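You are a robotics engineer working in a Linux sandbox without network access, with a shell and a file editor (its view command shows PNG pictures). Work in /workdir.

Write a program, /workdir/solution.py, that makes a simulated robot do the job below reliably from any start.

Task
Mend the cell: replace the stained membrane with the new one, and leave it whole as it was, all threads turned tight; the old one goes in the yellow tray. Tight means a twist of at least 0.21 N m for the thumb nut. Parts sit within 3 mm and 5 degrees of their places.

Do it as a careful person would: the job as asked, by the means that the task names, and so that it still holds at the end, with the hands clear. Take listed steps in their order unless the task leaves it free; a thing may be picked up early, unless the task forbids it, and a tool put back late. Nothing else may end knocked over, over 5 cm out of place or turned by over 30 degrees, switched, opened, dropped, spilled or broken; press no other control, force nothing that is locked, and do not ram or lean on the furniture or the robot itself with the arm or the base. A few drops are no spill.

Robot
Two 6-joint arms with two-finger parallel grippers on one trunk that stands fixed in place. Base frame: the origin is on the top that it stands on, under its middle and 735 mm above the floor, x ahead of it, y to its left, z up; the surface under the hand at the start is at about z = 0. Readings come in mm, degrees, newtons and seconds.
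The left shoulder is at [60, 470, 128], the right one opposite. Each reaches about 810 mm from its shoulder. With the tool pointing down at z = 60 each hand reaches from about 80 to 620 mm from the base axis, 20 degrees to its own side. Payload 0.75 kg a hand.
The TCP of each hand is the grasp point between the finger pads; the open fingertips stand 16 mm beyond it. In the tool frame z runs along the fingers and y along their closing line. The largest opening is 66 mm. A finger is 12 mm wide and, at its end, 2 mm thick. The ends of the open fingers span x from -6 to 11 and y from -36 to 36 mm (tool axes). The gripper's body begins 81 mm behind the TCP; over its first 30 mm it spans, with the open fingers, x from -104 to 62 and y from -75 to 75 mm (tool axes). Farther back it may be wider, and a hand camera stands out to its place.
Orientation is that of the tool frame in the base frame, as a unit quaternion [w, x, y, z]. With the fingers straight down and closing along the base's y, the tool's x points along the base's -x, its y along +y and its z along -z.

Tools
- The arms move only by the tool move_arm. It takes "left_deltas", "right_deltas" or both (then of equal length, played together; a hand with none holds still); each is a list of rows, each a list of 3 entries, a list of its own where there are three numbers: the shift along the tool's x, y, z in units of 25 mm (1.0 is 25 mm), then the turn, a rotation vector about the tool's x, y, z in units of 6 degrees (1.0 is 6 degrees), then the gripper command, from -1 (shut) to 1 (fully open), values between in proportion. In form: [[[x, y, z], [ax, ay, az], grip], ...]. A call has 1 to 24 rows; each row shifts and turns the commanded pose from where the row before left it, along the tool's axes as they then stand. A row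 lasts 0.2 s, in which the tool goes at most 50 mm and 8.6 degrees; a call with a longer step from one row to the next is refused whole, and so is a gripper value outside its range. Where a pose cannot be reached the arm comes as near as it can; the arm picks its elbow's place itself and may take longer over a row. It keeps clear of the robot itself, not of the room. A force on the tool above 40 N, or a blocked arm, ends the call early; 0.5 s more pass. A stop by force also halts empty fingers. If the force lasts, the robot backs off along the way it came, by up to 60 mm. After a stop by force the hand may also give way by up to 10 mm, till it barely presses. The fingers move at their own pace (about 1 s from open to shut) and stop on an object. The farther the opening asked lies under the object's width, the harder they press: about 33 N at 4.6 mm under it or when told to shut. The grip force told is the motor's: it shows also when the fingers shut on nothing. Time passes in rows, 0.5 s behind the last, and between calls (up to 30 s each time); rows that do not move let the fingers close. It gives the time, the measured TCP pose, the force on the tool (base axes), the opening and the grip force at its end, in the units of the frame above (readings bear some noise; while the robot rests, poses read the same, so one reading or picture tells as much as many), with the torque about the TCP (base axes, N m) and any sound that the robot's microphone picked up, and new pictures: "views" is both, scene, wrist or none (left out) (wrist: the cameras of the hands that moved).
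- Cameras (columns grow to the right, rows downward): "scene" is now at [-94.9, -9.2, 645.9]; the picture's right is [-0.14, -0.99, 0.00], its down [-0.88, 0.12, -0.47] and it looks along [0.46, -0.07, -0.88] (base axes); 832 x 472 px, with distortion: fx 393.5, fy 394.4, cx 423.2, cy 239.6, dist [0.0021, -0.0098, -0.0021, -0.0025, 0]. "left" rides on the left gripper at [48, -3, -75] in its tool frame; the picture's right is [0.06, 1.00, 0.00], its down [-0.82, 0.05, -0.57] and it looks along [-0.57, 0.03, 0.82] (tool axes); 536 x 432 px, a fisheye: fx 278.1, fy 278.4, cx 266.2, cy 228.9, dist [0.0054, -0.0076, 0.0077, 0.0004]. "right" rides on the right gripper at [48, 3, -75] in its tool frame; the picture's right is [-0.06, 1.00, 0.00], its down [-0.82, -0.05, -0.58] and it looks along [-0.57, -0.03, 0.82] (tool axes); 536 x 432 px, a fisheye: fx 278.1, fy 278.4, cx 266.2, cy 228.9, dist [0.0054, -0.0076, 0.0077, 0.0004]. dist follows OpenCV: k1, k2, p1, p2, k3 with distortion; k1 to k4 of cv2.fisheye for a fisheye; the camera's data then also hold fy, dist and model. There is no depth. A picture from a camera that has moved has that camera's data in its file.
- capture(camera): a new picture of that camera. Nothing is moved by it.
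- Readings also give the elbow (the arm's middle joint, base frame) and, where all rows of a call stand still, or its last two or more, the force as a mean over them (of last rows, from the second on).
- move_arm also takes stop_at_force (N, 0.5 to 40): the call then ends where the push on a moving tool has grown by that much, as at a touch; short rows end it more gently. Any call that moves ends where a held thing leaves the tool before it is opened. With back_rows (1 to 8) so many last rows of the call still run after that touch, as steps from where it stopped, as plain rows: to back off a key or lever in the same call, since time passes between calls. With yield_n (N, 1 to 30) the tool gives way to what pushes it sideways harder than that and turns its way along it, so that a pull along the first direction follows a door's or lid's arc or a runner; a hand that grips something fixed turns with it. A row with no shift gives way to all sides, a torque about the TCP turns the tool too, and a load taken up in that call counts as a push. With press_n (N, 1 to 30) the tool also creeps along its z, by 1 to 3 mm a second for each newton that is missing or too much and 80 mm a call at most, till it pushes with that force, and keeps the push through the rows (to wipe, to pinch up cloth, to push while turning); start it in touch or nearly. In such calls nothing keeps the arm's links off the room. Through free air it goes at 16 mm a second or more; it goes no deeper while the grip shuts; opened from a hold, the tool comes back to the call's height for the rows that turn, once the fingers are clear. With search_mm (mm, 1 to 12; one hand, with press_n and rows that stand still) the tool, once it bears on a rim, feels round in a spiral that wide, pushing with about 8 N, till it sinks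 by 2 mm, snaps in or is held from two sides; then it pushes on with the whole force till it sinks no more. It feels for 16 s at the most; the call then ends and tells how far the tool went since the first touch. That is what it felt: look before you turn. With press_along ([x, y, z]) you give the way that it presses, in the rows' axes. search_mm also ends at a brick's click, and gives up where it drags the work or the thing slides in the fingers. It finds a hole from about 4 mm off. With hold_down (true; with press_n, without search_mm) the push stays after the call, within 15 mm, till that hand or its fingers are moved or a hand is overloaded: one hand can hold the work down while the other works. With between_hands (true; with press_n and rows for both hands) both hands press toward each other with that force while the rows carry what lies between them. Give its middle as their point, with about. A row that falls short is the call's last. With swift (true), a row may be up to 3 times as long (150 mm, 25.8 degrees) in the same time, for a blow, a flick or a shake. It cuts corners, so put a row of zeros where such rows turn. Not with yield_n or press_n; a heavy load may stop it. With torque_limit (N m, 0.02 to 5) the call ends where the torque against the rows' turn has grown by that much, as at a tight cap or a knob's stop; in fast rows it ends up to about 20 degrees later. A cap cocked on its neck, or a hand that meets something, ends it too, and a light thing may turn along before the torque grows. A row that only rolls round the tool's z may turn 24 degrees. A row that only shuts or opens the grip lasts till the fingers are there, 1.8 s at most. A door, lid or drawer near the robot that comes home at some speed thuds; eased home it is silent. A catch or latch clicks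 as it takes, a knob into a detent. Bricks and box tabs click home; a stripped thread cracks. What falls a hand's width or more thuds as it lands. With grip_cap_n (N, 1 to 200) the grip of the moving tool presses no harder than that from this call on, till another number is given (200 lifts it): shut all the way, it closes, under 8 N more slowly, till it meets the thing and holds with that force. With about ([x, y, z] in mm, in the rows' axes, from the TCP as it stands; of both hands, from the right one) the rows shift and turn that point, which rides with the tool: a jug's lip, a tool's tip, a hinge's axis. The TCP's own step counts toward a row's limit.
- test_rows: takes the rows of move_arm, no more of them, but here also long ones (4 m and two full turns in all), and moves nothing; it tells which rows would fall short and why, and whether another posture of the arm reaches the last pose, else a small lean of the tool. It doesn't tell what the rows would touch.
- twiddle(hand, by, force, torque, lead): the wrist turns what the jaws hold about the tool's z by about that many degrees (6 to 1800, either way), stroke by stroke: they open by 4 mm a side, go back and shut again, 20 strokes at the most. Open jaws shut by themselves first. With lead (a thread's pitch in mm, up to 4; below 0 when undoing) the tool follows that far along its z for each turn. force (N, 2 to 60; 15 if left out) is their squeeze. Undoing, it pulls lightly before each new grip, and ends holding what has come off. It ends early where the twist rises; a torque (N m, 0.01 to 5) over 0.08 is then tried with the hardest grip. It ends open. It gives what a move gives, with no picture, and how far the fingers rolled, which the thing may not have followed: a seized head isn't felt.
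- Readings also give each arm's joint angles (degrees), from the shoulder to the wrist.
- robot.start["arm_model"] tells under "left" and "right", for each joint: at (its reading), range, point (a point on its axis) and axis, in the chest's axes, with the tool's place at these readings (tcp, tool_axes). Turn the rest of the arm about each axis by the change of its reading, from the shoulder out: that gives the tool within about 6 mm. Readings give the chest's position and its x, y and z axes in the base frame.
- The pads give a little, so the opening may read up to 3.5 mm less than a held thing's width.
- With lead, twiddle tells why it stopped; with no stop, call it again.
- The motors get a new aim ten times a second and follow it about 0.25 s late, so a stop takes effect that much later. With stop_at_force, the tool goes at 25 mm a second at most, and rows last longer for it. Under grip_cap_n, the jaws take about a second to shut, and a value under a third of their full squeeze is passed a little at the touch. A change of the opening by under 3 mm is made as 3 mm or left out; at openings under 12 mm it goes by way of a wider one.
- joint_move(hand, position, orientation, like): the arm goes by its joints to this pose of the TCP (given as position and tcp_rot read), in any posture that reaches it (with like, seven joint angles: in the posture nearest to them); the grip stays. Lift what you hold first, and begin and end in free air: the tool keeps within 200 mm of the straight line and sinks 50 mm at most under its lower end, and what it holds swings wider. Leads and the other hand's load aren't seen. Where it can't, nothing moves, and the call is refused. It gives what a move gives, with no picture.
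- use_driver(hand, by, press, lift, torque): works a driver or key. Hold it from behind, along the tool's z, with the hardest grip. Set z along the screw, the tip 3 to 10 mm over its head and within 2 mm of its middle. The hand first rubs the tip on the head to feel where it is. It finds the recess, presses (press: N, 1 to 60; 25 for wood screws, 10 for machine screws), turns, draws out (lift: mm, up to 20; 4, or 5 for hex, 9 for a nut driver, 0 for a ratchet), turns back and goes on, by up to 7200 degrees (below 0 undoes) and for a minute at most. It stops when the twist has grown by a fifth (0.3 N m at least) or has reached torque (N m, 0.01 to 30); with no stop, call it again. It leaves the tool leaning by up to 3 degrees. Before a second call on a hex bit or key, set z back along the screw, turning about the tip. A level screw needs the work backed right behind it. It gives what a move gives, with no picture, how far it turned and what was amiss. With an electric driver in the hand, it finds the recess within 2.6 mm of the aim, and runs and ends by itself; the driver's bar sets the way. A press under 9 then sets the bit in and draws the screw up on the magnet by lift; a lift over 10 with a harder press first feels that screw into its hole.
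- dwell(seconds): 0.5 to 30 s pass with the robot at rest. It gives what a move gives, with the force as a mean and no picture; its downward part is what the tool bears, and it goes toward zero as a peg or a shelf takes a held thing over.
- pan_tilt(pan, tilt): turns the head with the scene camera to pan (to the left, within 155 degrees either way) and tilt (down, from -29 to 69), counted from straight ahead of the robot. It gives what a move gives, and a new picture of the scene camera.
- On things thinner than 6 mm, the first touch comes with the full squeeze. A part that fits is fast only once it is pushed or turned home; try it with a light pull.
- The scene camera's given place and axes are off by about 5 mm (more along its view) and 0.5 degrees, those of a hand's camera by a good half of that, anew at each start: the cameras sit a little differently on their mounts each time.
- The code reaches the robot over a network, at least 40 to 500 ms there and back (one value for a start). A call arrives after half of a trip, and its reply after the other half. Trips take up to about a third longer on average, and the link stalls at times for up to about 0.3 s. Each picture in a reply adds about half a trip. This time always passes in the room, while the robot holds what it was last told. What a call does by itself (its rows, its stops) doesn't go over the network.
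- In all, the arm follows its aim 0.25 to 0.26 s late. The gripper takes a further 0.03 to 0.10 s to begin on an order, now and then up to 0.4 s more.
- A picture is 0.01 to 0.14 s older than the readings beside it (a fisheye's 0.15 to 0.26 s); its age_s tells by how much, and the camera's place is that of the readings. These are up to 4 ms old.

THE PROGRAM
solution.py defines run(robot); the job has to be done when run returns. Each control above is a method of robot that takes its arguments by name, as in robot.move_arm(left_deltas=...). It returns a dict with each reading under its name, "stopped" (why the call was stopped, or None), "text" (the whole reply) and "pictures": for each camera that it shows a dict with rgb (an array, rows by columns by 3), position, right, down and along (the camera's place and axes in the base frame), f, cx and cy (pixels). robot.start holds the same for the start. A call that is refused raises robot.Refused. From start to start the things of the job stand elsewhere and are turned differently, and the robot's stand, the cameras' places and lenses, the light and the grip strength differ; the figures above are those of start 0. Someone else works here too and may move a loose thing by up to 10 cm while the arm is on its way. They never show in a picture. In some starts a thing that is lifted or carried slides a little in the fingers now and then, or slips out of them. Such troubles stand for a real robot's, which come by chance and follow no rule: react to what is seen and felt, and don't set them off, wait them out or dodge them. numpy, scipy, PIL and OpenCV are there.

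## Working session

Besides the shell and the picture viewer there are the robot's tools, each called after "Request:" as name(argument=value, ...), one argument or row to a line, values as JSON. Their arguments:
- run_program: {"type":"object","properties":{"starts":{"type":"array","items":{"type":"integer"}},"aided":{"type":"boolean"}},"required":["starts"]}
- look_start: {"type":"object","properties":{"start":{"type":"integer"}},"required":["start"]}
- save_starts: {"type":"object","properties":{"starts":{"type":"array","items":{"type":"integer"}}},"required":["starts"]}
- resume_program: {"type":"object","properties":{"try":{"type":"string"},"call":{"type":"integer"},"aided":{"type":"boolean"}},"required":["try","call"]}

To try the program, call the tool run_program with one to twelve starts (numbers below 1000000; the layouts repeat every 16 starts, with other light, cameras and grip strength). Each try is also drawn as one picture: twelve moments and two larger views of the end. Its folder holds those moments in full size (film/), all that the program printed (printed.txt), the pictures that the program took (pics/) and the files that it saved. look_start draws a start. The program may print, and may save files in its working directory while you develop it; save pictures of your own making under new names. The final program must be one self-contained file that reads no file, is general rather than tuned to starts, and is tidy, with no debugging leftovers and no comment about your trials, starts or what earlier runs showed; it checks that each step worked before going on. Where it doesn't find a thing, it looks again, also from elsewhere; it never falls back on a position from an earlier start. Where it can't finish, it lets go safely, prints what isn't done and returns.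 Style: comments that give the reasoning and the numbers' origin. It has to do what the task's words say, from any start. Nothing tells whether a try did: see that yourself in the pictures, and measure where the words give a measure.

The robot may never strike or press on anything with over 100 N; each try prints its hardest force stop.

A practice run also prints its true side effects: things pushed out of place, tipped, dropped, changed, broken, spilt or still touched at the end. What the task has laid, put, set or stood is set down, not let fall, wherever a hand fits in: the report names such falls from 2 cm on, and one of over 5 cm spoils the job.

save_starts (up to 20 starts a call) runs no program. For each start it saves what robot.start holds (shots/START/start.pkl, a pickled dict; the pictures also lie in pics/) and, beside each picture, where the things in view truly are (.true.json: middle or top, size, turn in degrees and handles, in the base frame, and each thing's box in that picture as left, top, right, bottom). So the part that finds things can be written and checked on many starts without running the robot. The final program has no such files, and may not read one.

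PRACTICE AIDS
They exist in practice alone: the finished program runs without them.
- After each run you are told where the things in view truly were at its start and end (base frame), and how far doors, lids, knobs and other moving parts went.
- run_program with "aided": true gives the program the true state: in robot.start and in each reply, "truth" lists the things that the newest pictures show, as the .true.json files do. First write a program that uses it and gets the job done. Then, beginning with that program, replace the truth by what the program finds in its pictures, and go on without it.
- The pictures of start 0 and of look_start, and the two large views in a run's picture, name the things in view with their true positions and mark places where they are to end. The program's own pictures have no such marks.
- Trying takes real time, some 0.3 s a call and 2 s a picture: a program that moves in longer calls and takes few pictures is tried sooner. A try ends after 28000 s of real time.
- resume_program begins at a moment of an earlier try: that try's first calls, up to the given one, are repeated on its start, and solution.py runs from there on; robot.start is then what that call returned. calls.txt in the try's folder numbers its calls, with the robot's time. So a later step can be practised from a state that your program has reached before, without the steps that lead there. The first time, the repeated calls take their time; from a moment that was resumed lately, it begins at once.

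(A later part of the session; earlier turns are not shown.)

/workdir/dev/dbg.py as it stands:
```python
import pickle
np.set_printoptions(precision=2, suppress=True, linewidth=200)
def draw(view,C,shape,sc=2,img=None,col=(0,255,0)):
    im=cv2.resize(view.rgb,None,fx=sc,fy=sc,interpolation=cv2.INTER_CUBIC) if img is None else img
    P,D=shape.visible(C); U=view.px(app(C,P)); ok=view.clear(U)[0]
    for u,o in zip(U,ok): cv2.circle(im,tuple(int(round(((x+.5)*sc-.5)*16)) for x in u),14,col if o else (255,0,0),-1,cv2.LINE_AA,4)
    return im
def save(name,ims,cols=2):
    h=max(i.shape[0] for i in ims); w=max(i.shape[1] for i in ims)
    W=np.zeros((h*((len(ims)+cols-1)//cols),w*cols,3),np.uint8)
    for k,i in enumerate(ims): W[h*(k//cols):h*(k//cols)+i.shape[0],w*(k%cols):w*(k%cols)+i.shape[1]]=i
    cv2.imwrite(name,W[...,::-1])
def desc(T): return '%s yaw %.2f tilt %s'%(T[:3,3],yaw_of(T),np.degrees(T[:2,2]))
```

Request:
run_program(
  starts=[2012,2013,2014,2015,2017,2028,2029,2030,2031,2020,2021,2026],
  aided=false,
)

```text
start 2012: the program ran to its end; ended at 1332 s after 609 calls; force stops 0; side effects: none; picture: runs/048_start2012/film.png
truly, at the start (base frame, mm): new membrane middle [113.0, 222.0, 21.0], turned -122.0 degrees; seal frame middle [310.0, 85.0, 51.0], turned -90.0 degrees; feed spacer middle [310.0, 85.0, 57.0], turned -90.0 degrees; cover block middle [310.0, 85.0, 69.0], turned -90.0 degrees; clamp plate middle [310.0, 85.0, 81.0], turned -90.0 degrees; thumb nut middle [310.0, 137.0, 93.0], turned -90.0 degrees; thumb nut middle [310.0, 33.0, 93.0], turned -90.0 degrees; stained membrane middle [310.0, 85.0, 45.0], turned -90.0 degrees; yellow tray inside top [230.0, -150.0, 4.0], turned -90.0 degrees; tray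 middle [230.0, -150.0, 14.0], turned -90.0 degrees; cell leaflet middle [529.0, 86.0, 133.0], turned -90.0 degrees; membrane rest middle [113.0, 222.0, 9.0], turned -122.0 degrees; model leaflet middle [620.0, -241.0, 133.0], turned 0.0 degrees
truly, at the end (base frame, mm): new membrane middle [309.0, 86.0, 45.0], turned -90.0 degrees; seal frame middle [310.0, 85.0, 51.0], turned -90.0 degrees; feed spacer middle [310.0, 84.0, 57.0], turned -90.0 degrees; cover block middle [310.0, 84.0, 69.0], turned -90.0 degrees; clamp plate middle [309.0, 86.0, 81.0], turned -90.0 degrees; thumb nut middle [310.0, 137.0, 93.0], turned 177.0 degrees; thumb nut middle [310.0, 33.0, 93.0], turned 52.0 degrees; stained membrane middle [232.0, -144.0, 7.0], turned -91.0 degrees; yellow tray inside top [230.0, -150.0, 4.0], turned -90.0 degrees; oxygen stem middle [255.0, -450.0, 53.0], turned 90.0 degrees; oxygen stem middle [318.0, -450.0, 53.0], turned 90.0 degrees; oxygen stem middle [382.0, -450.0, 53.0], turned 90.0 degrees; membrane rest middle [113.0, 222.0, 9.0], turned -122.0 degrees; spacer tube middle [252.0, -530.0, 44.0], turned 0.0 degrees; spacer tube middle [301.0, -530.0, 44.0], turned 0.0 degrees; tray middle [230.0, -150.0, 14.0], turned -90.0 degrees
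The cell is mended.

start 2013: the program ran to its end; ended at 954 s after 413 calls; force stops 0; side effects: none; picture: runs/048_start2013/film.png
truly, at the start (base frame, mm): new membrane middle [295.0, 264.0, 21.0], turned -80.0 degrees; seal frame middle [310.0, -15.0, 51.0], turned -90.0 degrees; feed spacer middle [310.0, -15.0, 57.0], turned -90.0 degrees; cover block middle [310.0, -15.0, 69.0], turned -90.0 degrees; clamp plate middle [310.0, -15.0, 81.0], turned -90.0 degrees; thumb nut middle [310.0, 37.0, 93.0], turned -90.0 degrees; thumb nut middle [310.0, -67.0, 93.0], turned -90.0 degrees; stained membrane middle [310.0, -15.0, 45.0], turned -90.0 degrees; yellow tray inside top [230.0, -250.0, 4.0], turned -90.0 degrees; tray middle [230.0, -250.0, 14.0], turned -90.0 degrees; cell leaflet middle [504.0, -15.0, 133.0], turned -90.0 degrees; membrane rest middle [295.0, 264.0, 9.0], turned -80.0 degrees; model leaflet middle [620.0, -341.0, 133.0], turned 0.0 degrees; oxygen stem middle [319.0, -550.0, 53.0], turned 90.0 degrees; oxygen stem middle [255.0, -550.0, 53.0], turned 90.0 degrees; oxygen stem middle [382.0, -550.0, 53.0], turned 90.0 degrees
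truly, at the end (base frame, mm): new membrane middle [310.0, -16.0, 45.0], turned -90.0 degrees; seal frame middle [203.0, -12.0, 7.0], turned -90.0 degrees; feed spacer middle [140.0, 1.0, 28.0], turned -93.0 degrees; cover block middle [146.0, -11.0, 16.0], turned -91.0 degrees; clamp plate middle [150.0, -13.0, 4.0], turned -90.0 degrees; thumb nut middle [209.0, 78.0, 9.0], turned -145.0 degrees; thumb nut middle [210.0, -107.0, 9.0], turned -85.0 degrees; stained membrane middle [231.0, -246.0, 7.0], turned -90.0 degrees; yellow tray inside top [230.0, -250.0, 4.0], turned -90.0 degrees; tray middle [230.0, -250.0, 14.0], turned -90.0 degrees; membrane rest middle [295.0, 264.0, 9.0], turned -80.0 degrees; oxygen stem middle [255.0, -550.0, 53.0], turned 90.0 degrees; oxygen stem middle [319.0, -550.0, 53.0], turned 90.0 degrees; desiccant pot middle [300.0, 520.0, 10.0], turned 175.0 degrees; oxygen stem middle [382.0, -550.0, 53.0], turned 90.0 degrees; spacer tube middle [252.0, -630.0, 44.0], turned 0.0 degrees
truly, parts that move: brown sample box right front ear turns from 90 (shut) to 0 (open) degrees: -0 at the start, -0 to -0 on the way, -0 at the end; brown sample box inner wall turns from 90 (shut) to 0 (open) degrees: 0 at the start, 0 to 0 on the way, 0 at the end
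Trouble while trying to take off the feed spacer: the fingers do not get down beside the feed spacer.
Trouble while trying to put on the seal frame: stopped in row 6 (right hand): the held thing left the tool; the commanded pose is now the measured one.
Trouble while trying to put on the seal frame: the fingers do not get down beside the seal frame.
Trouble while trying to put on the seal frame: the fingers do not get down beside the seal frame.
Trouble while trying to put on the seal frame: the fingers do not get down beside the seal frame.
Trouble while trying to put on the seal frame: the fingers do not get down beside the seal frame.
Trouble while trying to put on the seal frame: the fingers do not get down beside the seal frame.
Trouble while trying to put on the seal frame: the fingers do not get down beside the seal frame.
Trouble while trying to put on the seal frame: the fingers do not get down beside the seal frame.
Not done: put on the seal frame; put on the feed spacer; put on the cover block; put on the clamp plate; screw on the first thumb nut; screw on the second thumb nut; tighten the first thumb nut; tighten the second thumb nut; see that the stained membrane is still in the tray; take the hands away.

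start 2014: the program ran to its end; ended at 1440 s after 625 calls; force stops 0; side effects: none; picture: runs/048_start2014/film.png
truly, at the start (base frame, mm): new membrane middle [237.0, 323.0, 21.0], turned -117.0 degrees; seal frame middle [310.0, 35.0, 51.0], turned -90.0 degrees; feed spacer middle [310.0, 35.0, 57.0], turned -90.0 degrees; cover block middle [310.0, 35.0, 69.0], turned -90.0 degrees; clamp plate middle [310.0, 35.0, 81.0], turned -90.0 degrees; thumb nut middle [310.0, 87.0, 93.0], turned -90.0 degrees; thumb nut middle [310.0, -17.0, 93.0], turned -90.0 degrees; stained membrane middle [310.0, 35.0, 45.0], turned -90.0 degrees; yellow tray inside top [230.0, -200.0, 4.0], turned -90.0 degrees; cell leaflet middle [491.0, 37.0, 133.0], turned -91.0 degrees; tray middle [230.0, -200.0, 14.0], turned -90.0 degrees; membrane rest middle [237.0, 323.0, 9.0], turned -117.0 degrees; model leaflet middle [620.0, -291.0, 133.0], turned 0.0 degrees; box leaflet middle [620.0, 361.0, 133.0], turned -180.0 degrees
truly, at the end (base frame, mm): new membrane middle [310.0, 35.0, 45.0], turned -90.0 degrees; seal frame middle [309.0, 36.0, 51.0], turned -90.0 degrees; feed spacer middle [310.0, 35.0, 57.0], turned -90.0 degrees; cover block middle [309.0, 36.0, 69.0], turned -90.0 degrees; clamp plate middle [310.0, 34.0, 81.0], turned -90.0 degrees; thumb nut middle [310.0, 87.0, 93.0], turned 178.0 degrees; thumb nut middle [310.0, -17.0, 93.0], turned -105.0 degrees; stained membrane middle [231.0, -195.0, 7.0], turned -90.0 degrees; yellow tray inside top [230.0, -200.0, 4.0], turned -90.0 degrees; oxygen stem middle [255.0, -500.0, 53.0], turned 90.0 degrees; membrane rest middle [237.0, 323.0, 9.0], turned -117.0 degrees; oxygen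 stem middle [318.0, -500.0, 53.0], turned 90.0 degrees; tray middle [230.0, -200.0, 14.0], turned -90.0 degrees; oxygen stem middle [382.0, -500.0, 53.0], turned 90.0 degrees; spacer tube middle [252.0, -580.0, 44.0], turned 0.0 degrees; spacer tube middle [301.0, -580.0, 44.0], turned 0.0 degrees
truly, parts that move: brown sample box right front ear turns from 90 (shut) to 0 (open) degrees: -0 at the start, -0 to -0 on the way, -0 at the end; brown sample box inner wall turns from 90 (shut) to 0 (open) degrees: 0 at the start, 0 to 0 on the way, 0 at the end
Trouble while trying to take off the clamp plate: stopped in row 9 (left hand): the held thing left the tool; the commanded pose is now the measured one.
The cell is mended.

start 2015: the program ran to its end; ended at 1649 s after 632 calls; force stops 0; side effects: none; picture: runs/048_start2015/film.png
truly, at the start (base frame, mm): new membrane middle [109.0, 206.0, 21.0], turned -75.0 degrees; seal frame middle [310.0, 85.0, 51.0], turned -90.0 degrees; feed spacer middle [310.0, 85.0, 57.0], turned -90.0 degrees; cover block middle [310.0, 85.0, 69.0], turned -90.0 degrees; clamp plate middle [310.0, 85.0, 81.0], turned -90.0 degrees; thumb nut middle [310.0, 137.0, 93.0], turned -90.0 degrees; thumb nut middle [310.0, 33.0, 93.0], turned -90.0 degrees; stained membrane middle [310.0, 85.0, 45.0], turned -90.0 degrees; yellow tray inside top [230.0, -150.0, 4.0], turned -90.0 degrees; cell leaflet middle [490.0, 88.0, 133.0], turned -91.0 degrees; tray middle [230.0, -150.0, 14.0], turned -90.0 degrees; membrane rest middle [109.0, 206.0, 9.0], turned -75.0 degrees; model leaflet middle [620.0, -241.0, 133.0], turned 0.0 degrees; oxygen stem middle [318.0, -450.0, 53.0], turned 90.0 degrees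; oxygen stem middle [382.0, -450.0, 53.0], turned 90.0 degrees; oxygen stem middle [255.0, -450.0, 53.0], turned 90.0 degrees
truly, at the end (base frame, mm): new membrane middle [310.0, 86.0, 45.0], turned -90.0 degrees; seal frame middle [310.0, 85.0, 51.0], turned -90.0 degrees; feed spacer middle [309.0, 86.0, 57.0], turned -90.0 degrees; cover block middle [311.0, 85.0, 69.0], turned -90.0 degrees; clamp plate middle [309.0, 86.0, 81.0], turned -90.0 degrees; thumb nut middle [310.0, 137.0, 93.0], turned -180.0 degrees; thumb nut middle [310.0, 33.0, 93.0], turned 167.0 degrees; stained membrane middle [229.0, -145.0, 7.0], turned -90.0 degrees; yellow tray inside top [230.0, -150.0, 4.0], turned -90.0 degrees; oxygen stem middle [255.0, -450.0, 53.0], turned 90.0 degrees; oxygen stem middle [318.0, -450.0, 53.0], turned 90.0 degrees; oxygen stem middle [382.0, -450.0, 53.0], turned 90.0 degrees; spacer tube middle [252.0, -530.0, 44.0], turned 0.0 degrees; membrane rest middle [109.0, 206.0, 9.0], turned -75.0 degrees; spacer tube middle [301.0, -530.0, 44.0], turned 0.0 degrees; tray middle [230.0, -150.0, 14.0], turned -90.0 degrees
truly, parts that move: brown sample box right front ear turns from 90 (shut) to 0 (open) degrees: -0 at the start, -0 to -0 on the way, -0 at the end
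The cell is mended.

start 2017: the program ran to its end; ended at 1412 s after 607 calls; force stops 0; side effects: none; picture: runs/048_start2017/film.png
truly, at the start (base frame, mm): new membrane middle [93.0, 150.0, 21.0], turned -86.0 degrees; seal frame middle [260.0, 35.0, 51.0], turned -90.0 degrees; feed spacer middle [260.0, 35.0, 57.0], turned -90.0 degrees; cover block middle [260.0, 35.0, 69.0], turned -90.0 degrees; clamp plate middle [260.0, 35.0, 81.0], turned -90.0 degrees; thumb nut middle [260.0, 87.0, 93.0], turned -90.0 degrees; thumb nut middle [260.0, -17.0, 93.0], turned -90.0 degrees; stained membrane middle [260.0, 35.0, 45.0], turned -90.0 degrees; yellow tray inside top [180.0, -200.0, 4.0], turned -90.0 degrees; cell leaflet middle [454.0, 35.0, 133.0], turned -90.0 degrees; tray middle [180.0, -200.0, 14.0], turned -90.0 degrees; membrane rest middle [93.0, 150.0, 9.0], turned -86.0 degrees; model leaflet middle [570.0, -291.0, 133.0], turned 0.0 degrees; box leaflet middle [570.0, 362.0, 133.0], turned -180.0 degrees; oxygen stem middle [332.0, -500.0, 53.0], turned 90.0 degrees; oxygen stem middle [395.0, -500.0, 53.0], turned 90.0 degrees
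truly, at the end (base frame, mm): new membrane middle [260.0, 35.0, 45.0], turned -90.0 degrees; seal frame middle [260.0, 35.0, 51.0], turned -90.0 degrees; feed spacer middle [260.0, 35.0, 57.0], turned -90.0 degrees; cover block middle [260.0, 35.0, 69.0], turned -90.0 degrees; clamp plate middle [260.0, 35.0, 81.0], turned -90.0 degrees; thumb nut middle [260.0, 87.0, 93.0], turned 169.0 degrees; thumb nut middle [260.0, -17.0, 93.0], turned -174.0 degrees; stained membrane middle [176.0, -190.0, 7.0], turned -90.0 degrees; yellow tray inside top [176.0, -197.0, 4.0], turned -90.0 degrees; oxygen stem middle [205.0, -500.0, 53.0], turned 90.0 degrees; oxygen stem middle [269.0, -500.0, 53.0], turned 90.0 degrees; oxygen stem middle [332.0, -500.0, 53.0], turned 90.0 degrees; tray middle [176.0, -197.0, 14.0], turned -90.0 degrees; oxygen stem middle [395.0, -500.0, 53.0], turned 90.0 degrees; spacer tube middle [202.0, -580.0, 44.0], turned 0.0 degrees; spacer tube middle [251.0, -580.0, 44.0], turned 0.0 degrees
truly, parts that move: brown sample box right front ear turns from 90 (shut) to 0 (open) degrees: -0 at the start, -0 to -0 on the way, -0 at the end; brown sample box inner wall turns from 90 (shut) to 0 (open) degrees: 0 at the start, 0 to 0 on the way, 0 at the end
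The cell is mended.

start 2028: the program ran to its end; ended at 1491 s after 619 calls; force stops 0; side effects: none; picture: runs/048_start2028/film.png
truly, at the start (base frame, mm): new membrane middle [113.0, 222.0, 21.0], turned -122.0 degrees; seal frame middle [310.0, 85.0, 51.0], turned -90.0 degrees; feed spacer middle [310.0, 85.0, 57.0], turned -90.0 degrees; cover block middle [310.0, 85.0, 69.0], turned -90.0 degrees; clamp plate middle [310.0, 85.0, 81.0], turned -90.0 degrees; thumb nut middle [310.0, 137.0, 93.0], turned -90.0 degrees; thumb nut middle [310.0, 33.0, 93.0], turned -90.0 degrees; stained membrane middle [310.0, 85.0, 45.0], turned -90.0 degrees; yellow tray inside top [230.0, -150.0, 4.0], turned -90.0 degrees; tray middle [230.0, -150.0, 14.0], turned -90.0 degrees; cell leaflet middle [529.0, 86.0, 133.0], turned -90.0 degrees; membrane rest middle [113.0, 222.0, 9.0], turned -122.0 degrees; box leaflet middle [620.0, 411.0, 133.0], turned -180.0 degrees; model leaflet middle [620.0, -241.0, 133.0], turned 0.0 degrees; brown sample box right front ear middle [456.0, 564.0, 2.0], turned to -0.0 degrees (shut 90.0, open 0.0)
truly, at the end (base frame, mm): new membrane middle [310.0, 85.0, 45.0], turned -90.0 degrees; seal frame middle [309.0, 86.0, 51.0], turned -90.0 degrees; feed spacer middle [310.0, 86.0, 57.0], turned -90.0 degrees; cover block middle [310.0, 85.0, 69.0], turned -90.0 degrees; clamp plate middle [310.0, 85.0, 81.0], turned -90.0 degrees; thumb nut middle [310.0, 137.0, 93.0], turned 176.0 degrees; thumb nut middle [310.0, 33.0, 93.0], turned -174.0 degrees; stained membrane middle [226.0, -137.0, 7.0], turned -91.0 degrees; yellow tray inside top [225.0, -149.0, 4.0], turned -90.0 degrees; oxygen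 stem middle [255.0, -450.0, 53.0], turned 90.0 degrees; oxygen stem middle [318.0, -450.0, 53.0], turned 90.0 degrees; oxygen stem middle [382.0, -450.0, 53.0], turned 90.0 degrees; spacer tube middle [252.0, -530.0, 44.0], turned 0.0 degrees; membrane rest middle [113.0, 222.0, 9.0], turned -122.0 degrees; spacer tube middle [301.0, -530.0, 44.0], turned 0.0 degrees; tray middle [225.0, -149.0, 14.0], turned -90.0 degrees
truly, parts that move: brown sample box right front ear turns from 90 (shut) to 0 (open) degrees: -0 at the start, -0 to -0 on the way, -0 at the end
The cell is mended.

start 2029: the program ran to its end; ended at 1401 s after 597 calls; force stops 0; side effects: none; picture: runs/048_start2029/film.png
truly, at the start (base frame, mm): new membrane middle [295.0, 264.0, 21.0], turned -80.0 degrees; seal frame middle [310.0, -15.0, 51.0], turned -90.0 degrees; feed spacer middle [310.0, -15.0, 57.0], turned -90.0 degrees; cover block middle [310.0, -15.0, 69.0], turned -90.0 degrees; clamp plate middle [310.0, -15.0, 81.0], turned -90.0 degrees; thumb nut middle [310.0, 37.0, 93.0], turned -90.0 degrees; thumb nut middle [310.0, -67.0, 93.0], turned -90.0 degrees; stained membrane middle [310.0, -15.0, 45.0], turned -90.0 degrees; yellow tray inside top [230.0, -250.0, 4.0], turned -90.0 degrees; tray middle [230.0, -250.0, 14.0], turned -90.0 degrees; cell leaflet middle [504.0, -15.0, 133.0], turned -90.0 degrees; membrane rest middle [295.0, 264.0, 9.0], turned -80.0 degrees; model leaflet middle [620.0, -341.0, 133.0], turned 0.0 degrees; oxygen stem middle [318.0, -550.0, 53.0], turned 90.0 degrees; oxygen stem middle [255.0, -550.0, 53.0], turned 90.0 degrees; oxygen stem middle [382.0, -550.0, 53.0], turned 90.0 degrees
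truly, at the end (base frame, mm): new membrane middle [310.0, -15.0, 45.0], turned -90.0 degrees; seal frame middle [310.0, -15.0, 51.0], turned -90.0 degrees; feed spacer middle [310.0, -16.0, 57.0], turned -90.0 degrees; cover block middle [310.0, -16.0, 69.0], turned -90.0 degrees; clamp plate middle [309.0, -16.0, 81.0], turned -90.0 degrees; thumb nut middle [310.0, 37.0, 93.0], turned -175.0 degrees; thumb nut middle [310.0, -67.0, 93.0], turned -126.0 degrees; stained membrane middle [230.0, -246.0, 7.0], turned -90.0 degrees; yellow tray inside top [230.0, -250.0, 4.0], turned -90.0 degrees; tray middle [230.0, -250.0, 14.0], turned -90.0 degrees; membrane rest middle [295.0, 264.0, 9.0], turned -80.0 degrees; oxygen stem middle [255.0, -550.0, 53.0], turned 90.0 degrees; oxygen stem middle [318.0, -550.0, 53.0], turned 90.0 degrees; desiccant pot middle [300.0, 520.0, 10.0], turned 175.0 degrees; oxygen stem middle [382.0, -550.0, 53.0], turned 90.0 degrees; spacer tube middle [252.0, -630.0, 44.0], turned 0.0 degrees
truly, parts that move: brown sample box right front ear turns from 90 (shut) to 0 (open) degrees: -0 at the start, -0 to -0 on the way, -0 at the end; brown sample box inner wall turns from 90 (shut) to 0 (open) degrees: 0 at the start, 0 to 0 on the way, 0 at the end
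The cell is mended.

start 2030: the program ran to its end; ended at 1533 s after 657 calls; force stops 0; side effects: none; picture: runs/048_start2030/film.png
truly, at the start (base frame, mm): new membrane middle [237.0, 323.0, 21.0], turned -117.0 degrees; seal frame middle [310.0, 35.0, 51.0], turned -90.0 degrees; feed spacer middle [310.0, 35.0, 57.0], turned -90.0 degrees; cover block middle [310.0, 35.0, 69.0], turned -90.0 degrees; clamp plate middle [310.0, 35.0, 81.0], turned -90.0 degrees; thumb nut middle [310.0, 87.0, 93.0], turned -90.0 degrees; thumb nut middle [310.0, -17.0, 93.0], turned -90.0 degrees; stained membrane middle [310.0, 35.0, 45.0], turned -90.0 degrees; yellow tray inside top [230.0, -200.0, 4.0], turned -90.0 degrees; cell leaflet middle [491.0, 37.0, 133.0], turned -91.0 degrees; tray middle [230.0, -200.0, 14.0], turned -90.0 degrees; membrane rest middle [237.0, 323.0, 9.0], turned -117.0 degrees; model leaflet middle [620.0, -291.0, 133.0], turned 0.0 degrees; box leaflet middle [620.0, 361.0, 133.0], turned -180.0 degrees
truly, at the end (base frame, mm): new membrane middle [309.0, 36.0, 45.0], turned -90.0 degrees; seal frame middle [309.0, 35.0, 51.0], turned -90.0 degrees; feed spacer middle [311.0, 35.0, 57.0], turned -90.0 degrees; cover block middle [310.0, 35.0, 69.0], turned -90.0 degrees; clamp plate middle [310.0, 35.0, 81.0], turned -90.0 degrees; thumb nut middle [310.0, 87.0, 93.0], turned 175.0 degrees; thumb nut middle [310.0, -17.0, 93.0], turned -165.0 degrees; stained membrane middle [228.0, -193.0, 7.0], turned -90.0 degrees; yellow tray inside top [225.0, -198.0, 4.0], turned -90.0 degrees; oxygen stem middle [255.0, -500.0, 53.0], turned 90.0 degrees; membrane rest middle [237.0, 323.0, 9.0], turned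 -117.0 degrees; oxygen stem middle [318.0, -500.0, 53.0], turned 90.0 degrees; tray middle [225.0, -198.0, 14.0], turned -90.0 degrees; oxygen stem middle [382.0, -500.0, 53.0], turned 90.0 degrees; spacer tube middle [252.0, -580.0, 44.0], turned 0.0 degrees; spacer tube middle [301.0, -580.0, 44.0], turned 0.0 degrees
truly, parts that move: brown sample box right front ear turns from 90 (shut) to 0 (open) degrees: -0 at the start, -0 to -0 on the way, -0 at the end; brown sample box inner wall turns from 90 (shut) to 0 (open) degrees: 0 at the start, 0 to 0 on the way, 0 at the end
Trouble while trying to put on the cover block: stopped in row 7 (left hand): the held thing left the tool; the commanded pose is now the measured one.
The cell is mended.

start 2031: the program ran to its end; ended at 1357 s after 620 calls; force stops 0; side effects: none; picture: runs/048_start2031/film.png
truly, at the start (base frame, mm): new membrane middle [109.0, 206.0, 21.0], turned -75.0 degrees; seal frame middle [310.0, 85.0, 51.0], turned -90.0 degrees; feed spacer middle [310.0, 85.0, 57.0], turned -90.0 degrees; cover block middle [310.0, 85.0, 69.0], turned -90.0 degrees; clamp plate middle [310.0, 85.0, 81.0], turned -90.0 degrees; thumb nut middle [310.0, 137.0, 93.0], turned -90.0 degrees; thumb nut middle [310.0, 33.0, 93.0], turned -90.0 degrees; stained membrane middle [310.0, 85.0, 45.0], turned -90.0 degrees; yellow tray inside top [230.0, -150.0, 4.0], turned -90.0 degrees; cell leaflet middle [490.0, 88.0, 133.0], turned -91.0 degrees; tray middle [230.0, -150.0, 14.0], turned -90.0 degrees; membrane rest middle [109.0, 206.0, 9.0], turned -75.0 degrees; box leaflet middle [620.0, 411.0, 133.0], turned -180.0 degrees; brown sample box right front ear middle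 [456.0, 564.0, 2.0], turned to -0.0 degrees (shut 90.0, open 0.0); model leaflet middle [620.0, -241.0, 133.0], turned 0.0 degrees
truly, at the end (base frame, mm): new membrane middle [309.0, 86.0, 45.0], turned -90.0 degrees; seal frame middle [310.0, 85.0, 51.0], turned -90.0 degrees; feed spacer middle [310.0, 85.0, 57.0], turned -90.0 degrees; cover block middle [310.0, 86.0, 69.0], turned -90.0 degrees; clamp plate middle [309.0, 85.0, 81.0], turned -90.0 degrees; thumb nut middle [310.0, 137.0, 93.0], turned 178.0 degrees; thumb nut middle [310.0, 33.0, 93.0], turned -174.0 degrees; stained membrane middle [231.0, -145.0, 7.0], turned -90.0 degrees; yellow tray inside top [230.0, -150.0, 4.0], turned -90.0 degrees; oxygen stem middle [255.0, -450.0, 53.0], turned 90.0 degrees; oxygen stem middle [318.0, -450.0, 53.0], turned 90.0 degrees; oxygen stem middle [382.0, -450.0, 53.0], turned 90.0 degrees; spacer tube middle [252.0, -530.0, 44.0], turned 0.0 degrees; membrane rest middle [109.0, 206.0, 9.0], turned -75.0 degrees; spacer tube middle [301.0, -530.0, 44.0], turned 0.0 degrees; tray middle [230.0, -150.0, 14.0], turned -90.0 degrees
truly, parts that move: brown sample box right front ear turns from 90 (shut) to 0 (open) degrees: -0 at the start, -0 to -0 on the way, -0 at the end
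The cell is mended.

start 2020: the program ran to its end; ended at 1449 s after 655 calls; force stops 0; side effects: none; picture: runs/048_start2020/film.png
truly, at the start (base frame, mm): new membrane middle [223.0, 315.0, 21.0], turned -102.0 degrees; seal frame middle [310.0, 35.0, 51.0], turned -90.0 degrees; feed spacer middle [310.0, 35.0, 57.0], turned -90.0 degrees; cover block middle [310.0, 35.0, 69.0], turned -90.0 degrees; clamp plate middle [310.0, 35.0, 81.0], turned -90.0 degrees; thumb nut middle [310.0, 87.0, 93.0], turned -90.0 degrees; thumb nut middle [310.0, -17.0, 93.0], turned -90.0 degrees; stained membrane middle [310.0, 35.0, 45.0], turned -90.0 degrees; yellow tray inside top [230.0, -200.0, 4.0], turned -90.0 degrees; cell leaflet middle [504.0, 35.0, 133.0], turned -90.0 degrees; membrane rest middle [223.0, 315.0, 9.0], turned -102.0 degrees; tray middle [230.0, -200.0, 14.0], turned -90.0 degrees; box leaflet middle [620.0, 361.0, 133.0], turned -180.0 degrees
truly, at the end (base frame, mm): new membrane middle [309.0, 36.0, 45.0], turned -90.0 degrees; seal frame middle [309.0, 36.0, 51.0], turned -90.0 degrees; feed spacer middle [310.0, 35.0, 57.0], turned -90.0 degrees; cover block middle [310.0, 35.0, 69.0], turned -90.0 degrees; clamp plate middle [310.0, 36.0, 81.0], turned -90.0 degrees; thumb nut middle [310.0, 87.0, 93.0], turned 168.0 degrees; thumb nut middle [310.0, -17.0, 93.0], turned -130.0 degrees; stained membrane middle [231.0, -195.0, 7.0], turned -90.0 degrees; yellow tray inside top [230.0, -200.0, 4.0], turned -90.0 degrees; membrane rest middle [223.0, 315.0, 9.0], turned -102.0 degrees; oxygen stem middle [255.0, -500.0, 53.0], turned 90.0 degrees; oxygen stem middle [318.0, -500.0, 53.0], turned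 90.0 degrees; tray middle [230.0, -200.0, 14.0], turned -90.0 degrees; oxygen stem middle [382.0, -500.0, 53.0], turned 90.0 degrees; spacer tube middle [252.0, -580.0, 44.0], turned 0.0 degrees; spacer tube middle [301.0, -580.0, 44.0], turned 0.0 degrees
truly, parts that move: brown sample box right front ear turns from 90 (shut) to 0 (open) degrees: -0 at the start, -0 to -0 on the way, -0 at the end; brown sample box inner wall turns from 90 (shut) to 0 (open) degrees: 0 at the start, 0 to 0 on the way, 0 at the end
Trouble while trying to put on the cover block: the cover block does not come to rest at its place.
The cell is mended.

start 2021: the program ran to its end; ended at 1598 s after 612 calls; force stops 0; side effects: none; picture: runs/048_start2021/film.png
truly, at the start (base frame, mm): new membrane middle [84.0, 194.0, 21.0], turned -127.0 degrees; seal frame middle [260.0, -15.0, 51.0], turned -90.0 degrees; feed spacer middle [260.0, -15.0, 57.0], turned -90.0 degrees; cover block middle [260.0, -15.0, 69.0], turned -90.0 degrees; clamp plate middle [260.0, -15.0, 81.0], turned -90.0 degrees; thumb nut middle [260.0, 37.0, 93.0], turned -90.0 degrees; thumb nut middle [260.0, -67.0, 93.0], turned -90.0 degrees; stained membrane middle [260.0, -15.0, 45.0], turned -90.0 degrees; yellow tray inside top [180.0, -250.0, 4.0], turned -90.0 degrees; cell leaflet middle [424.0, -14.0, 133.0], turned -92.0 degrees; tray middle [180.0, -250.0, 14.0], turned -90.0 degrees; model leaflet middle [570.0, -341.0, 133.0], turned 0.0 degrees; box leaflet middle [570.0, 312.0, 133.0], turned -180.0 degrees; membrane rest middle [84.0, 194.0, 9.0], turned -127.0 degrees; oxygen stem middle [332.0, -550.0, 53.0], turned 90.0 degrees; oxygen stem middle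 [269.0, -550.0, 53.0], turned 90.0 degrees
truly, at the end (base frame, mm): new membrane middle [259.0, -15.0, 45.0], turned -90.0 degrees; seal frame middle [260.0, -15.0, 51.0], turned -90.0 degrees; feed spacer middle [261.0, -15.0, 57.0], turned -90.0 degrees; cover block middle [260.0, -14.0, 69.0], turned -90.0 degrees; clamp plate middle [260.0, -15.0, 81.0], turned -90.0 degrees; thumb nut middle [260.0, 37.0, 93.0], turned -169.0 degrees; thumb nut middle [260.0, -67.0, 93.0], turned -118.0 degrees; stained membrane middle [182.0, -251.0, 7.0], turned -91.0 degrees; yellow tray inside top [180.0, -250.0, 4.0], turned -90.0 degrees; tray middle [180.0, -250.0, 14.0], turned -90.0 degrees; oxygen stem middle [205.0, -550.0, 53.0], turned 90.0 degrees; oxygen stem middle [269.0, -550.0, 53.0], turned 90.0 degrees; membrane rest middle [84.0, 194.0, 9.0], turned -127.0 degrees; desiccant pot middle [250.0, 520.0, 10.0], turned 175.0 degrees; oxygen stem middle [332.0, -550.0, 53.0], turned 90.0 degrees; oxygen stem middle [395.0, -550.0, 53.0], turned 90.0 degrees
truly, parts that move: brown sample box right front ear turns from 90 (shut) to 0 (open) degrees: -0 at the start, -0 to -0 on the way, -0 at the end; brown sample box inner wall turns from 90 (shut) to 0 (open) degrees: 0 at the start, 0 to 0 on the way, 0 at the end; brown sample box wall top turns from 90 (shut) to 0 (open) degrees: -0 at the start, -0 to -0 on the way, -0 at the end
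Trouble while trying to put on the cover block: the cover block does not come to rest at its place.
The cell is mended.

start 2026: the program ran to its end; ended at 1373 s after 611 calls; force stops 0; side effects: none; picture: runs/048_start2026/film.png
truly, at the start (base frame, mm): new membrane middle [117.0, 100.0, 21.0], turned -81.0 degrees; seal frame middle [310.0, -65.0, 51.0], turned -90.0 degrees; feed spacer middle [310.0, -65.0, 57.0], turned -90.0 degrees; cover block middle [310.0, -65.0, 69.0], turned -90.0 degrees; clamp plate middle [310.0, -65.0, 81.0], turned -90.0 degrees; thumb nut middle [310.0, -13.0, 93.0], turned -90.0 degrees; thumb nut middle [310.0, -117.0, 93.0], turned -90.0 degrees; stained membrane middle [310.0, -65.0, 45.0], turned -90.0 degrees; yellow tray inside top [230.0, -300.0, 4.0], turned -90.0 degrees; cell leaflet middle [504.0, -65.0, 133.0], turned -90.0 degrees; membrane rest middle [117.0, 100.0, 9.0], turned -81.0 degrees; tray middle [230.0, -300.0, 14.0], turned -90.0 degrees; oxygen stem middle [319.0, -600.0, 53.0], turned 90.0 degrees; model leaflet middle [620.0, -391.0, 133.0], turned 0.0 degrees; oxygen stem middle [255.0, -600.0, 53.0], turned 90.0 degrees; oxygen stem middle [382.0, -600.0, 53.0], turned 90.0 degrees
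truly, at the end (base frame, mm): new membrane middle [311.0, -64.0, 45.0], turned -90.0 degrees; seal frame middle [311.0, -64.0, 51.0], turned -90.0 degrees; feed spacer middle [309.0, -65.0, 57.0], turned -90.0 degrees; cover block middle [311.0, -64.0, 69.0], turned -90.0 degrees; clamp plate middle [310.0, -65.0, 81.0], turned -90.0 degrees; thumb nut middle [310.0, -13.0, 93.0], turned -120.0 degrees; thumb nut middle [310.0, -117.0, 93.0], turned -113.0 degrees; stained membrane middle [230.0, -297.0, 7.0], turned -90.0 degrees; yellow tray inside top [230.0, -300.0, 4.0], turned -90.0 degrees; tray middle [230.0, -300.0, 14.0], turned -90.0 degrees; desiccant pot middle [300.0, 470.0, 10.0], turned 175.0 degrees; oxygen stem middle [255.0, -600.0, 53.0], turned 90.0 degrees; oxygen stem middle [319.0, -600.0, 53.0], turned 90.0 degrees; membrane rest middle [117.0, 100.0, 9.0], turned -81.0 degrees; powder tin middle [300.0, 590.0, 10.0], turned -170.0 degrees; brown sample box right front ear middle [456.0, 415.0, 2.0], turned to -0.0 degrees (shut 90.0, open 0.0)
truly, parts that move: brown sample box right front ear turns from 90 (shut) to 0 (open) degrees: -0 at the start, -0 to -0 on the way, -0 at the end; brown sample box inner wall turns from 90 (shut) to 0 (open) degrees: 0 at the start, 0 to 0 on the way, 0 at the end; brown sample box wall top turns from 90 (shut) to 0 (open) degrees: -0 at the start, -0 to -0 on the way, -0 at the end
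The cell is mended.
```

```bash
cd /workdir; ls runs/048_start2013 runs/048_start2013/film; ls runs/048_start2013/pics | tail -60; wc -l runs/048_start2013/calls.txt; cut -c1-200 runs/048_start2013/calls.txt | sed -n 255,345p
```

```text
runs/048_start2013:
calls.txt
film
film.png
pics
printed.txt
solution.py

runs/048_start2013/film:
00_0s.png
01_23s.png
02_79s.png
03_118s.png
04_167s.png
05_255s.png
06_341s.png
07_525s.png
08_620s.png
09_705s.png
10_843s.png
11_954s.png
343_left.json
343_left.png
347_left.json
347_left.png
362_left.json
362_left.png
366_right.json
366_right.png
368_right.json
368_right.png
370_right.json
370_right.png
378_right.json
378_right.png
384_right.json
384_right.png
386_scene.json
386_scene.png
388_right.json
388_right.png
390_right.json
390_right.png
392_right.json
392_right.png
398_right.json
398_right.png
400_right.json
400_right.png
402_right.json
402_right.png
409_right.json
409_right.png
411_right.json
411_right.png
413_right.json
413_right.png
419_right.json
419_right.png
421_right.json
421_right.png
423_right.json
423_right.png
429_right.json
429_right.png
431_right.json
431_right.png
434_right.json
434_right.png
440_right.json
440_right.png
442_right.json
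442_right.png
444_right.json
444_right.png
451_right.json
451_right.png
453_right.json
453_right.png
455_right.json
455_right.png
413 runs/048_start2013/calls.txt
255 598.1 s move_arm
256 601.4 s move_arm
257 602.5 s move_arm
258 604.0 s move_arm
259 606.5 s move_arm
260 606.8 s capture
261 610.8 s move_arm
262 611.2 s capture
263 613.8 s move_arm
264 614.2 s capture
265 617.2 s move_arm
266 620.5 s move_arm
267 622.2 s move_arm
268 626.3 s move_arm
269 626.7 s capture
270 631.1 s move_arm
271 631.5 s capture
272 634.3 s move_arm
273 634.6 s capture
274 637.1 s move_arm
275 637.5 s capture
276 640.0 s move_arm
277 643.3 s move_arm
278 646.6 s move_arm
279 650.0 s move_arm
280 651.1 s move_arm
281 652.6 s move_arm
282 655.1 s move_arm
283 655.5 s capture
284 659.2 s move_arm
285 662.6 s move_arm
286 663.0 s capture
287 667.7 s move_arm
288 668.1 s capture
289 670.4 s move_arm
290 670.8 s capture
291 672.9 s move_arm
292 676.2 s move_arm
293 679.5 s move_arm
294 681.2 s move_arm
295 683.6 s move_arm
296 684.0 s capture
297 688.9 s move_arm
298 689.3 s capture
299 693.3 s move_arm
300 696.6 s move_arm
301 699.9 s move_arm
302 700.4 s capture
303 704.6 s move_arm
304 707.9 s move_arm
305 711.2 s move_arm
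306 714.6 s move_arm
307 717.9 s move_arm
308 721.3 s move_arm
309 724.6 s move_arm
310 727.7 s move_arm
311 731.0 s move_arm
312 734.4 s move_arm
313 735.5 s move_arm
314 737.0 s move_arm
315 740.2 s move_arm
316 740.6 s capture
317 745.3 s move_arm
318 749.7 s move_arm
319 750.1 s capture
320 755.0 s move_arm
321 755.4 s capture
322 758.0 s move_arm
323 758.3 s capture
324 760.2 s move_arm
325 763.5 s move_arm
326 766.8 s move_arm
327 770.1 s move_arm
328 773.5 s move_arm
329 775.5 s move_arm
330 777.8 s move_arm
331 778.2 s capture
332 781.5 s move_arm
333 782.9 s move_arm
334 784.5 s move_arm
335 786.8 s move_arm
336 787.2 s capture
337 798.8 s move_arm
338 800.3 s pan_tilt
339 806.7 s move_arm
340 807.1 s capture
341 809.8 s move_arm
342 810.2 s capture
343 812.7 s move_arm
344 813.2 s capture
345 815.3 s move_arm
```

View /workdir/runs/048_start2013/film.png

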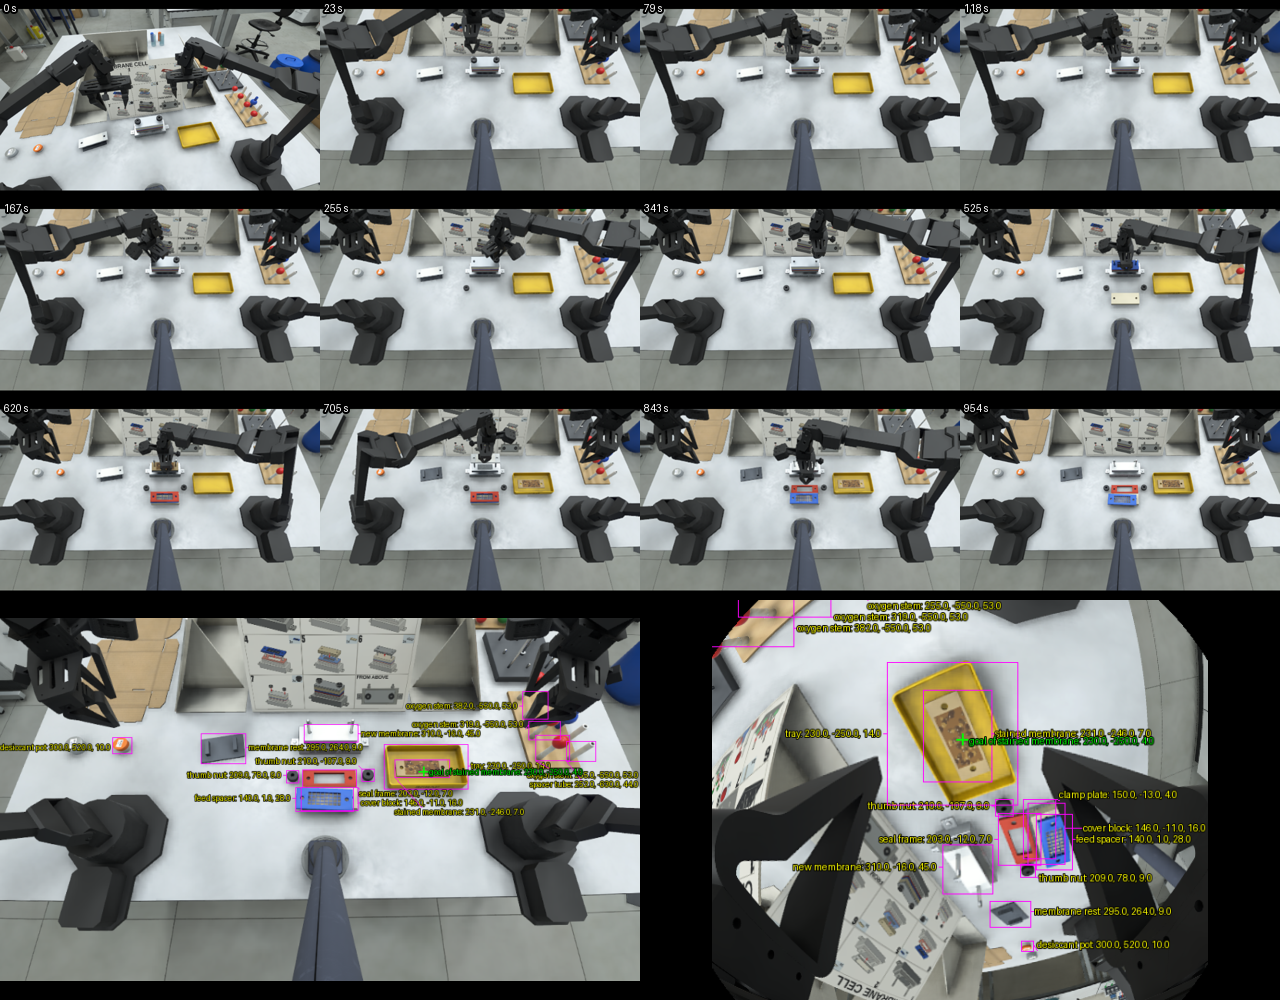

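```bash
cd /workdir; python3 - <<'E'
from PIL import Image
ims=[Image.open(f'runs/048_start2013/pics/{n}_right.png') for n in (370,378,384,388,392,455)]
W,H=ims[0].size
o=Image.new('RGB',(W*3,H*2))
for k,i in enumerate(ims): o.paste(i,(k%3*W,k//3*H))
o.save('dev/m2013.png')
E
ls dev; cat dev/build.sh; cut -c1-200 runs/048_start2013/calls.txt | sed -n 316,360p
```

```text
ba.py
base0.py
build.sh
cal0.pkl
cal15.pkl
cal5.pkl
ck.py
dbg.py
fsets.pkl
harness.py
job_collect.py
kin0.py
lib.py
lint.py
m2013.png
mont.py
rect.py
s1.pkl
s1.py
s2.py
s3.py
s4.py
s5.py
s6.pkl
s6.py
s7.py
short.py
solution_037.py
solution_047.py
sub.py
t1.py
t10.py
t11.py
t12.py
t13.py
t14.py
t15.py
t16.py
t17.py
t18.py
t19.py
t2.py
t20.py
t21.py
t22.py
t23.py
t24.py
t25.py
t26.py
t3.py
t30.py
t31.py
t32.py
t33.py
t34.py
t35.py
t36.py
t4.py
t40.py
t41.py
t42.py
t5.py
t6.py
t7.py
t8.py
t9.py
tw.py
vis0.py
x1.py
x10.py
x2.py
x3.py
x4.py
x5.py
x6.py
x7.py
x8.py
x9.py
#!/bin/bash
# usage: build.sh [resume ck path or -] [extra files]
cd /workdir; r=${1:--}; shift
{ cat src/*.py dev/dbg.py; if [ "$r" = - ]; then echo "RESUME=None"; else echo "RESUME='$r'"; fi; cat dev/harness.py "$@"; } > solution.py
python3 -c "exec(open('solution.py').read())" && echo built
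316 740.6 s capture
317 745.3 s move_arm
318 749.7 s move_arm
319 750.1 s capture
320 755.0 s move_arm
321 755.4 s capture
322 758.0 s move_arm
323 758.3 s capture
324 760.2 s move_arm
325 763.5 s move_arm
326 766.8 s move_arm
327 770.1 s move_arm
328 773.5 s move_arm
329 775.5 s move_arm
330 777.8 s move_arm
331 778.2 s capture
332 781.5 s move_arm
333 782.9 s move_arm
334 784.5 s move_arm
335 786.8 s move_arm
336 787.2 s capture
337 798.8 s move_arm
338 800.3 s pan_tilt
339 806.7 s move_arm
340 807.1 s capture
341 809.8 s move_arm
342 810.2 s capture
343 812.7 s move_arm
344 813.2 s capture
345 815.3 s move_arm
346 818.6 s move_arm
347 819.9 s move_arm
348 824.2 s move_arm
349 825.9 s move_arm
350 826.4 s capture
351 829.1 s move_arm
352 829.5 s capture
353 832.1 s move_arm
354 832.6 s capture
355 834.6 s move_arm
356 837.9 s move_arm
357 839.2 s move_arm
358 843.5 s move_arm
359 845.2 s move_arm
360 845.6 s capture
```

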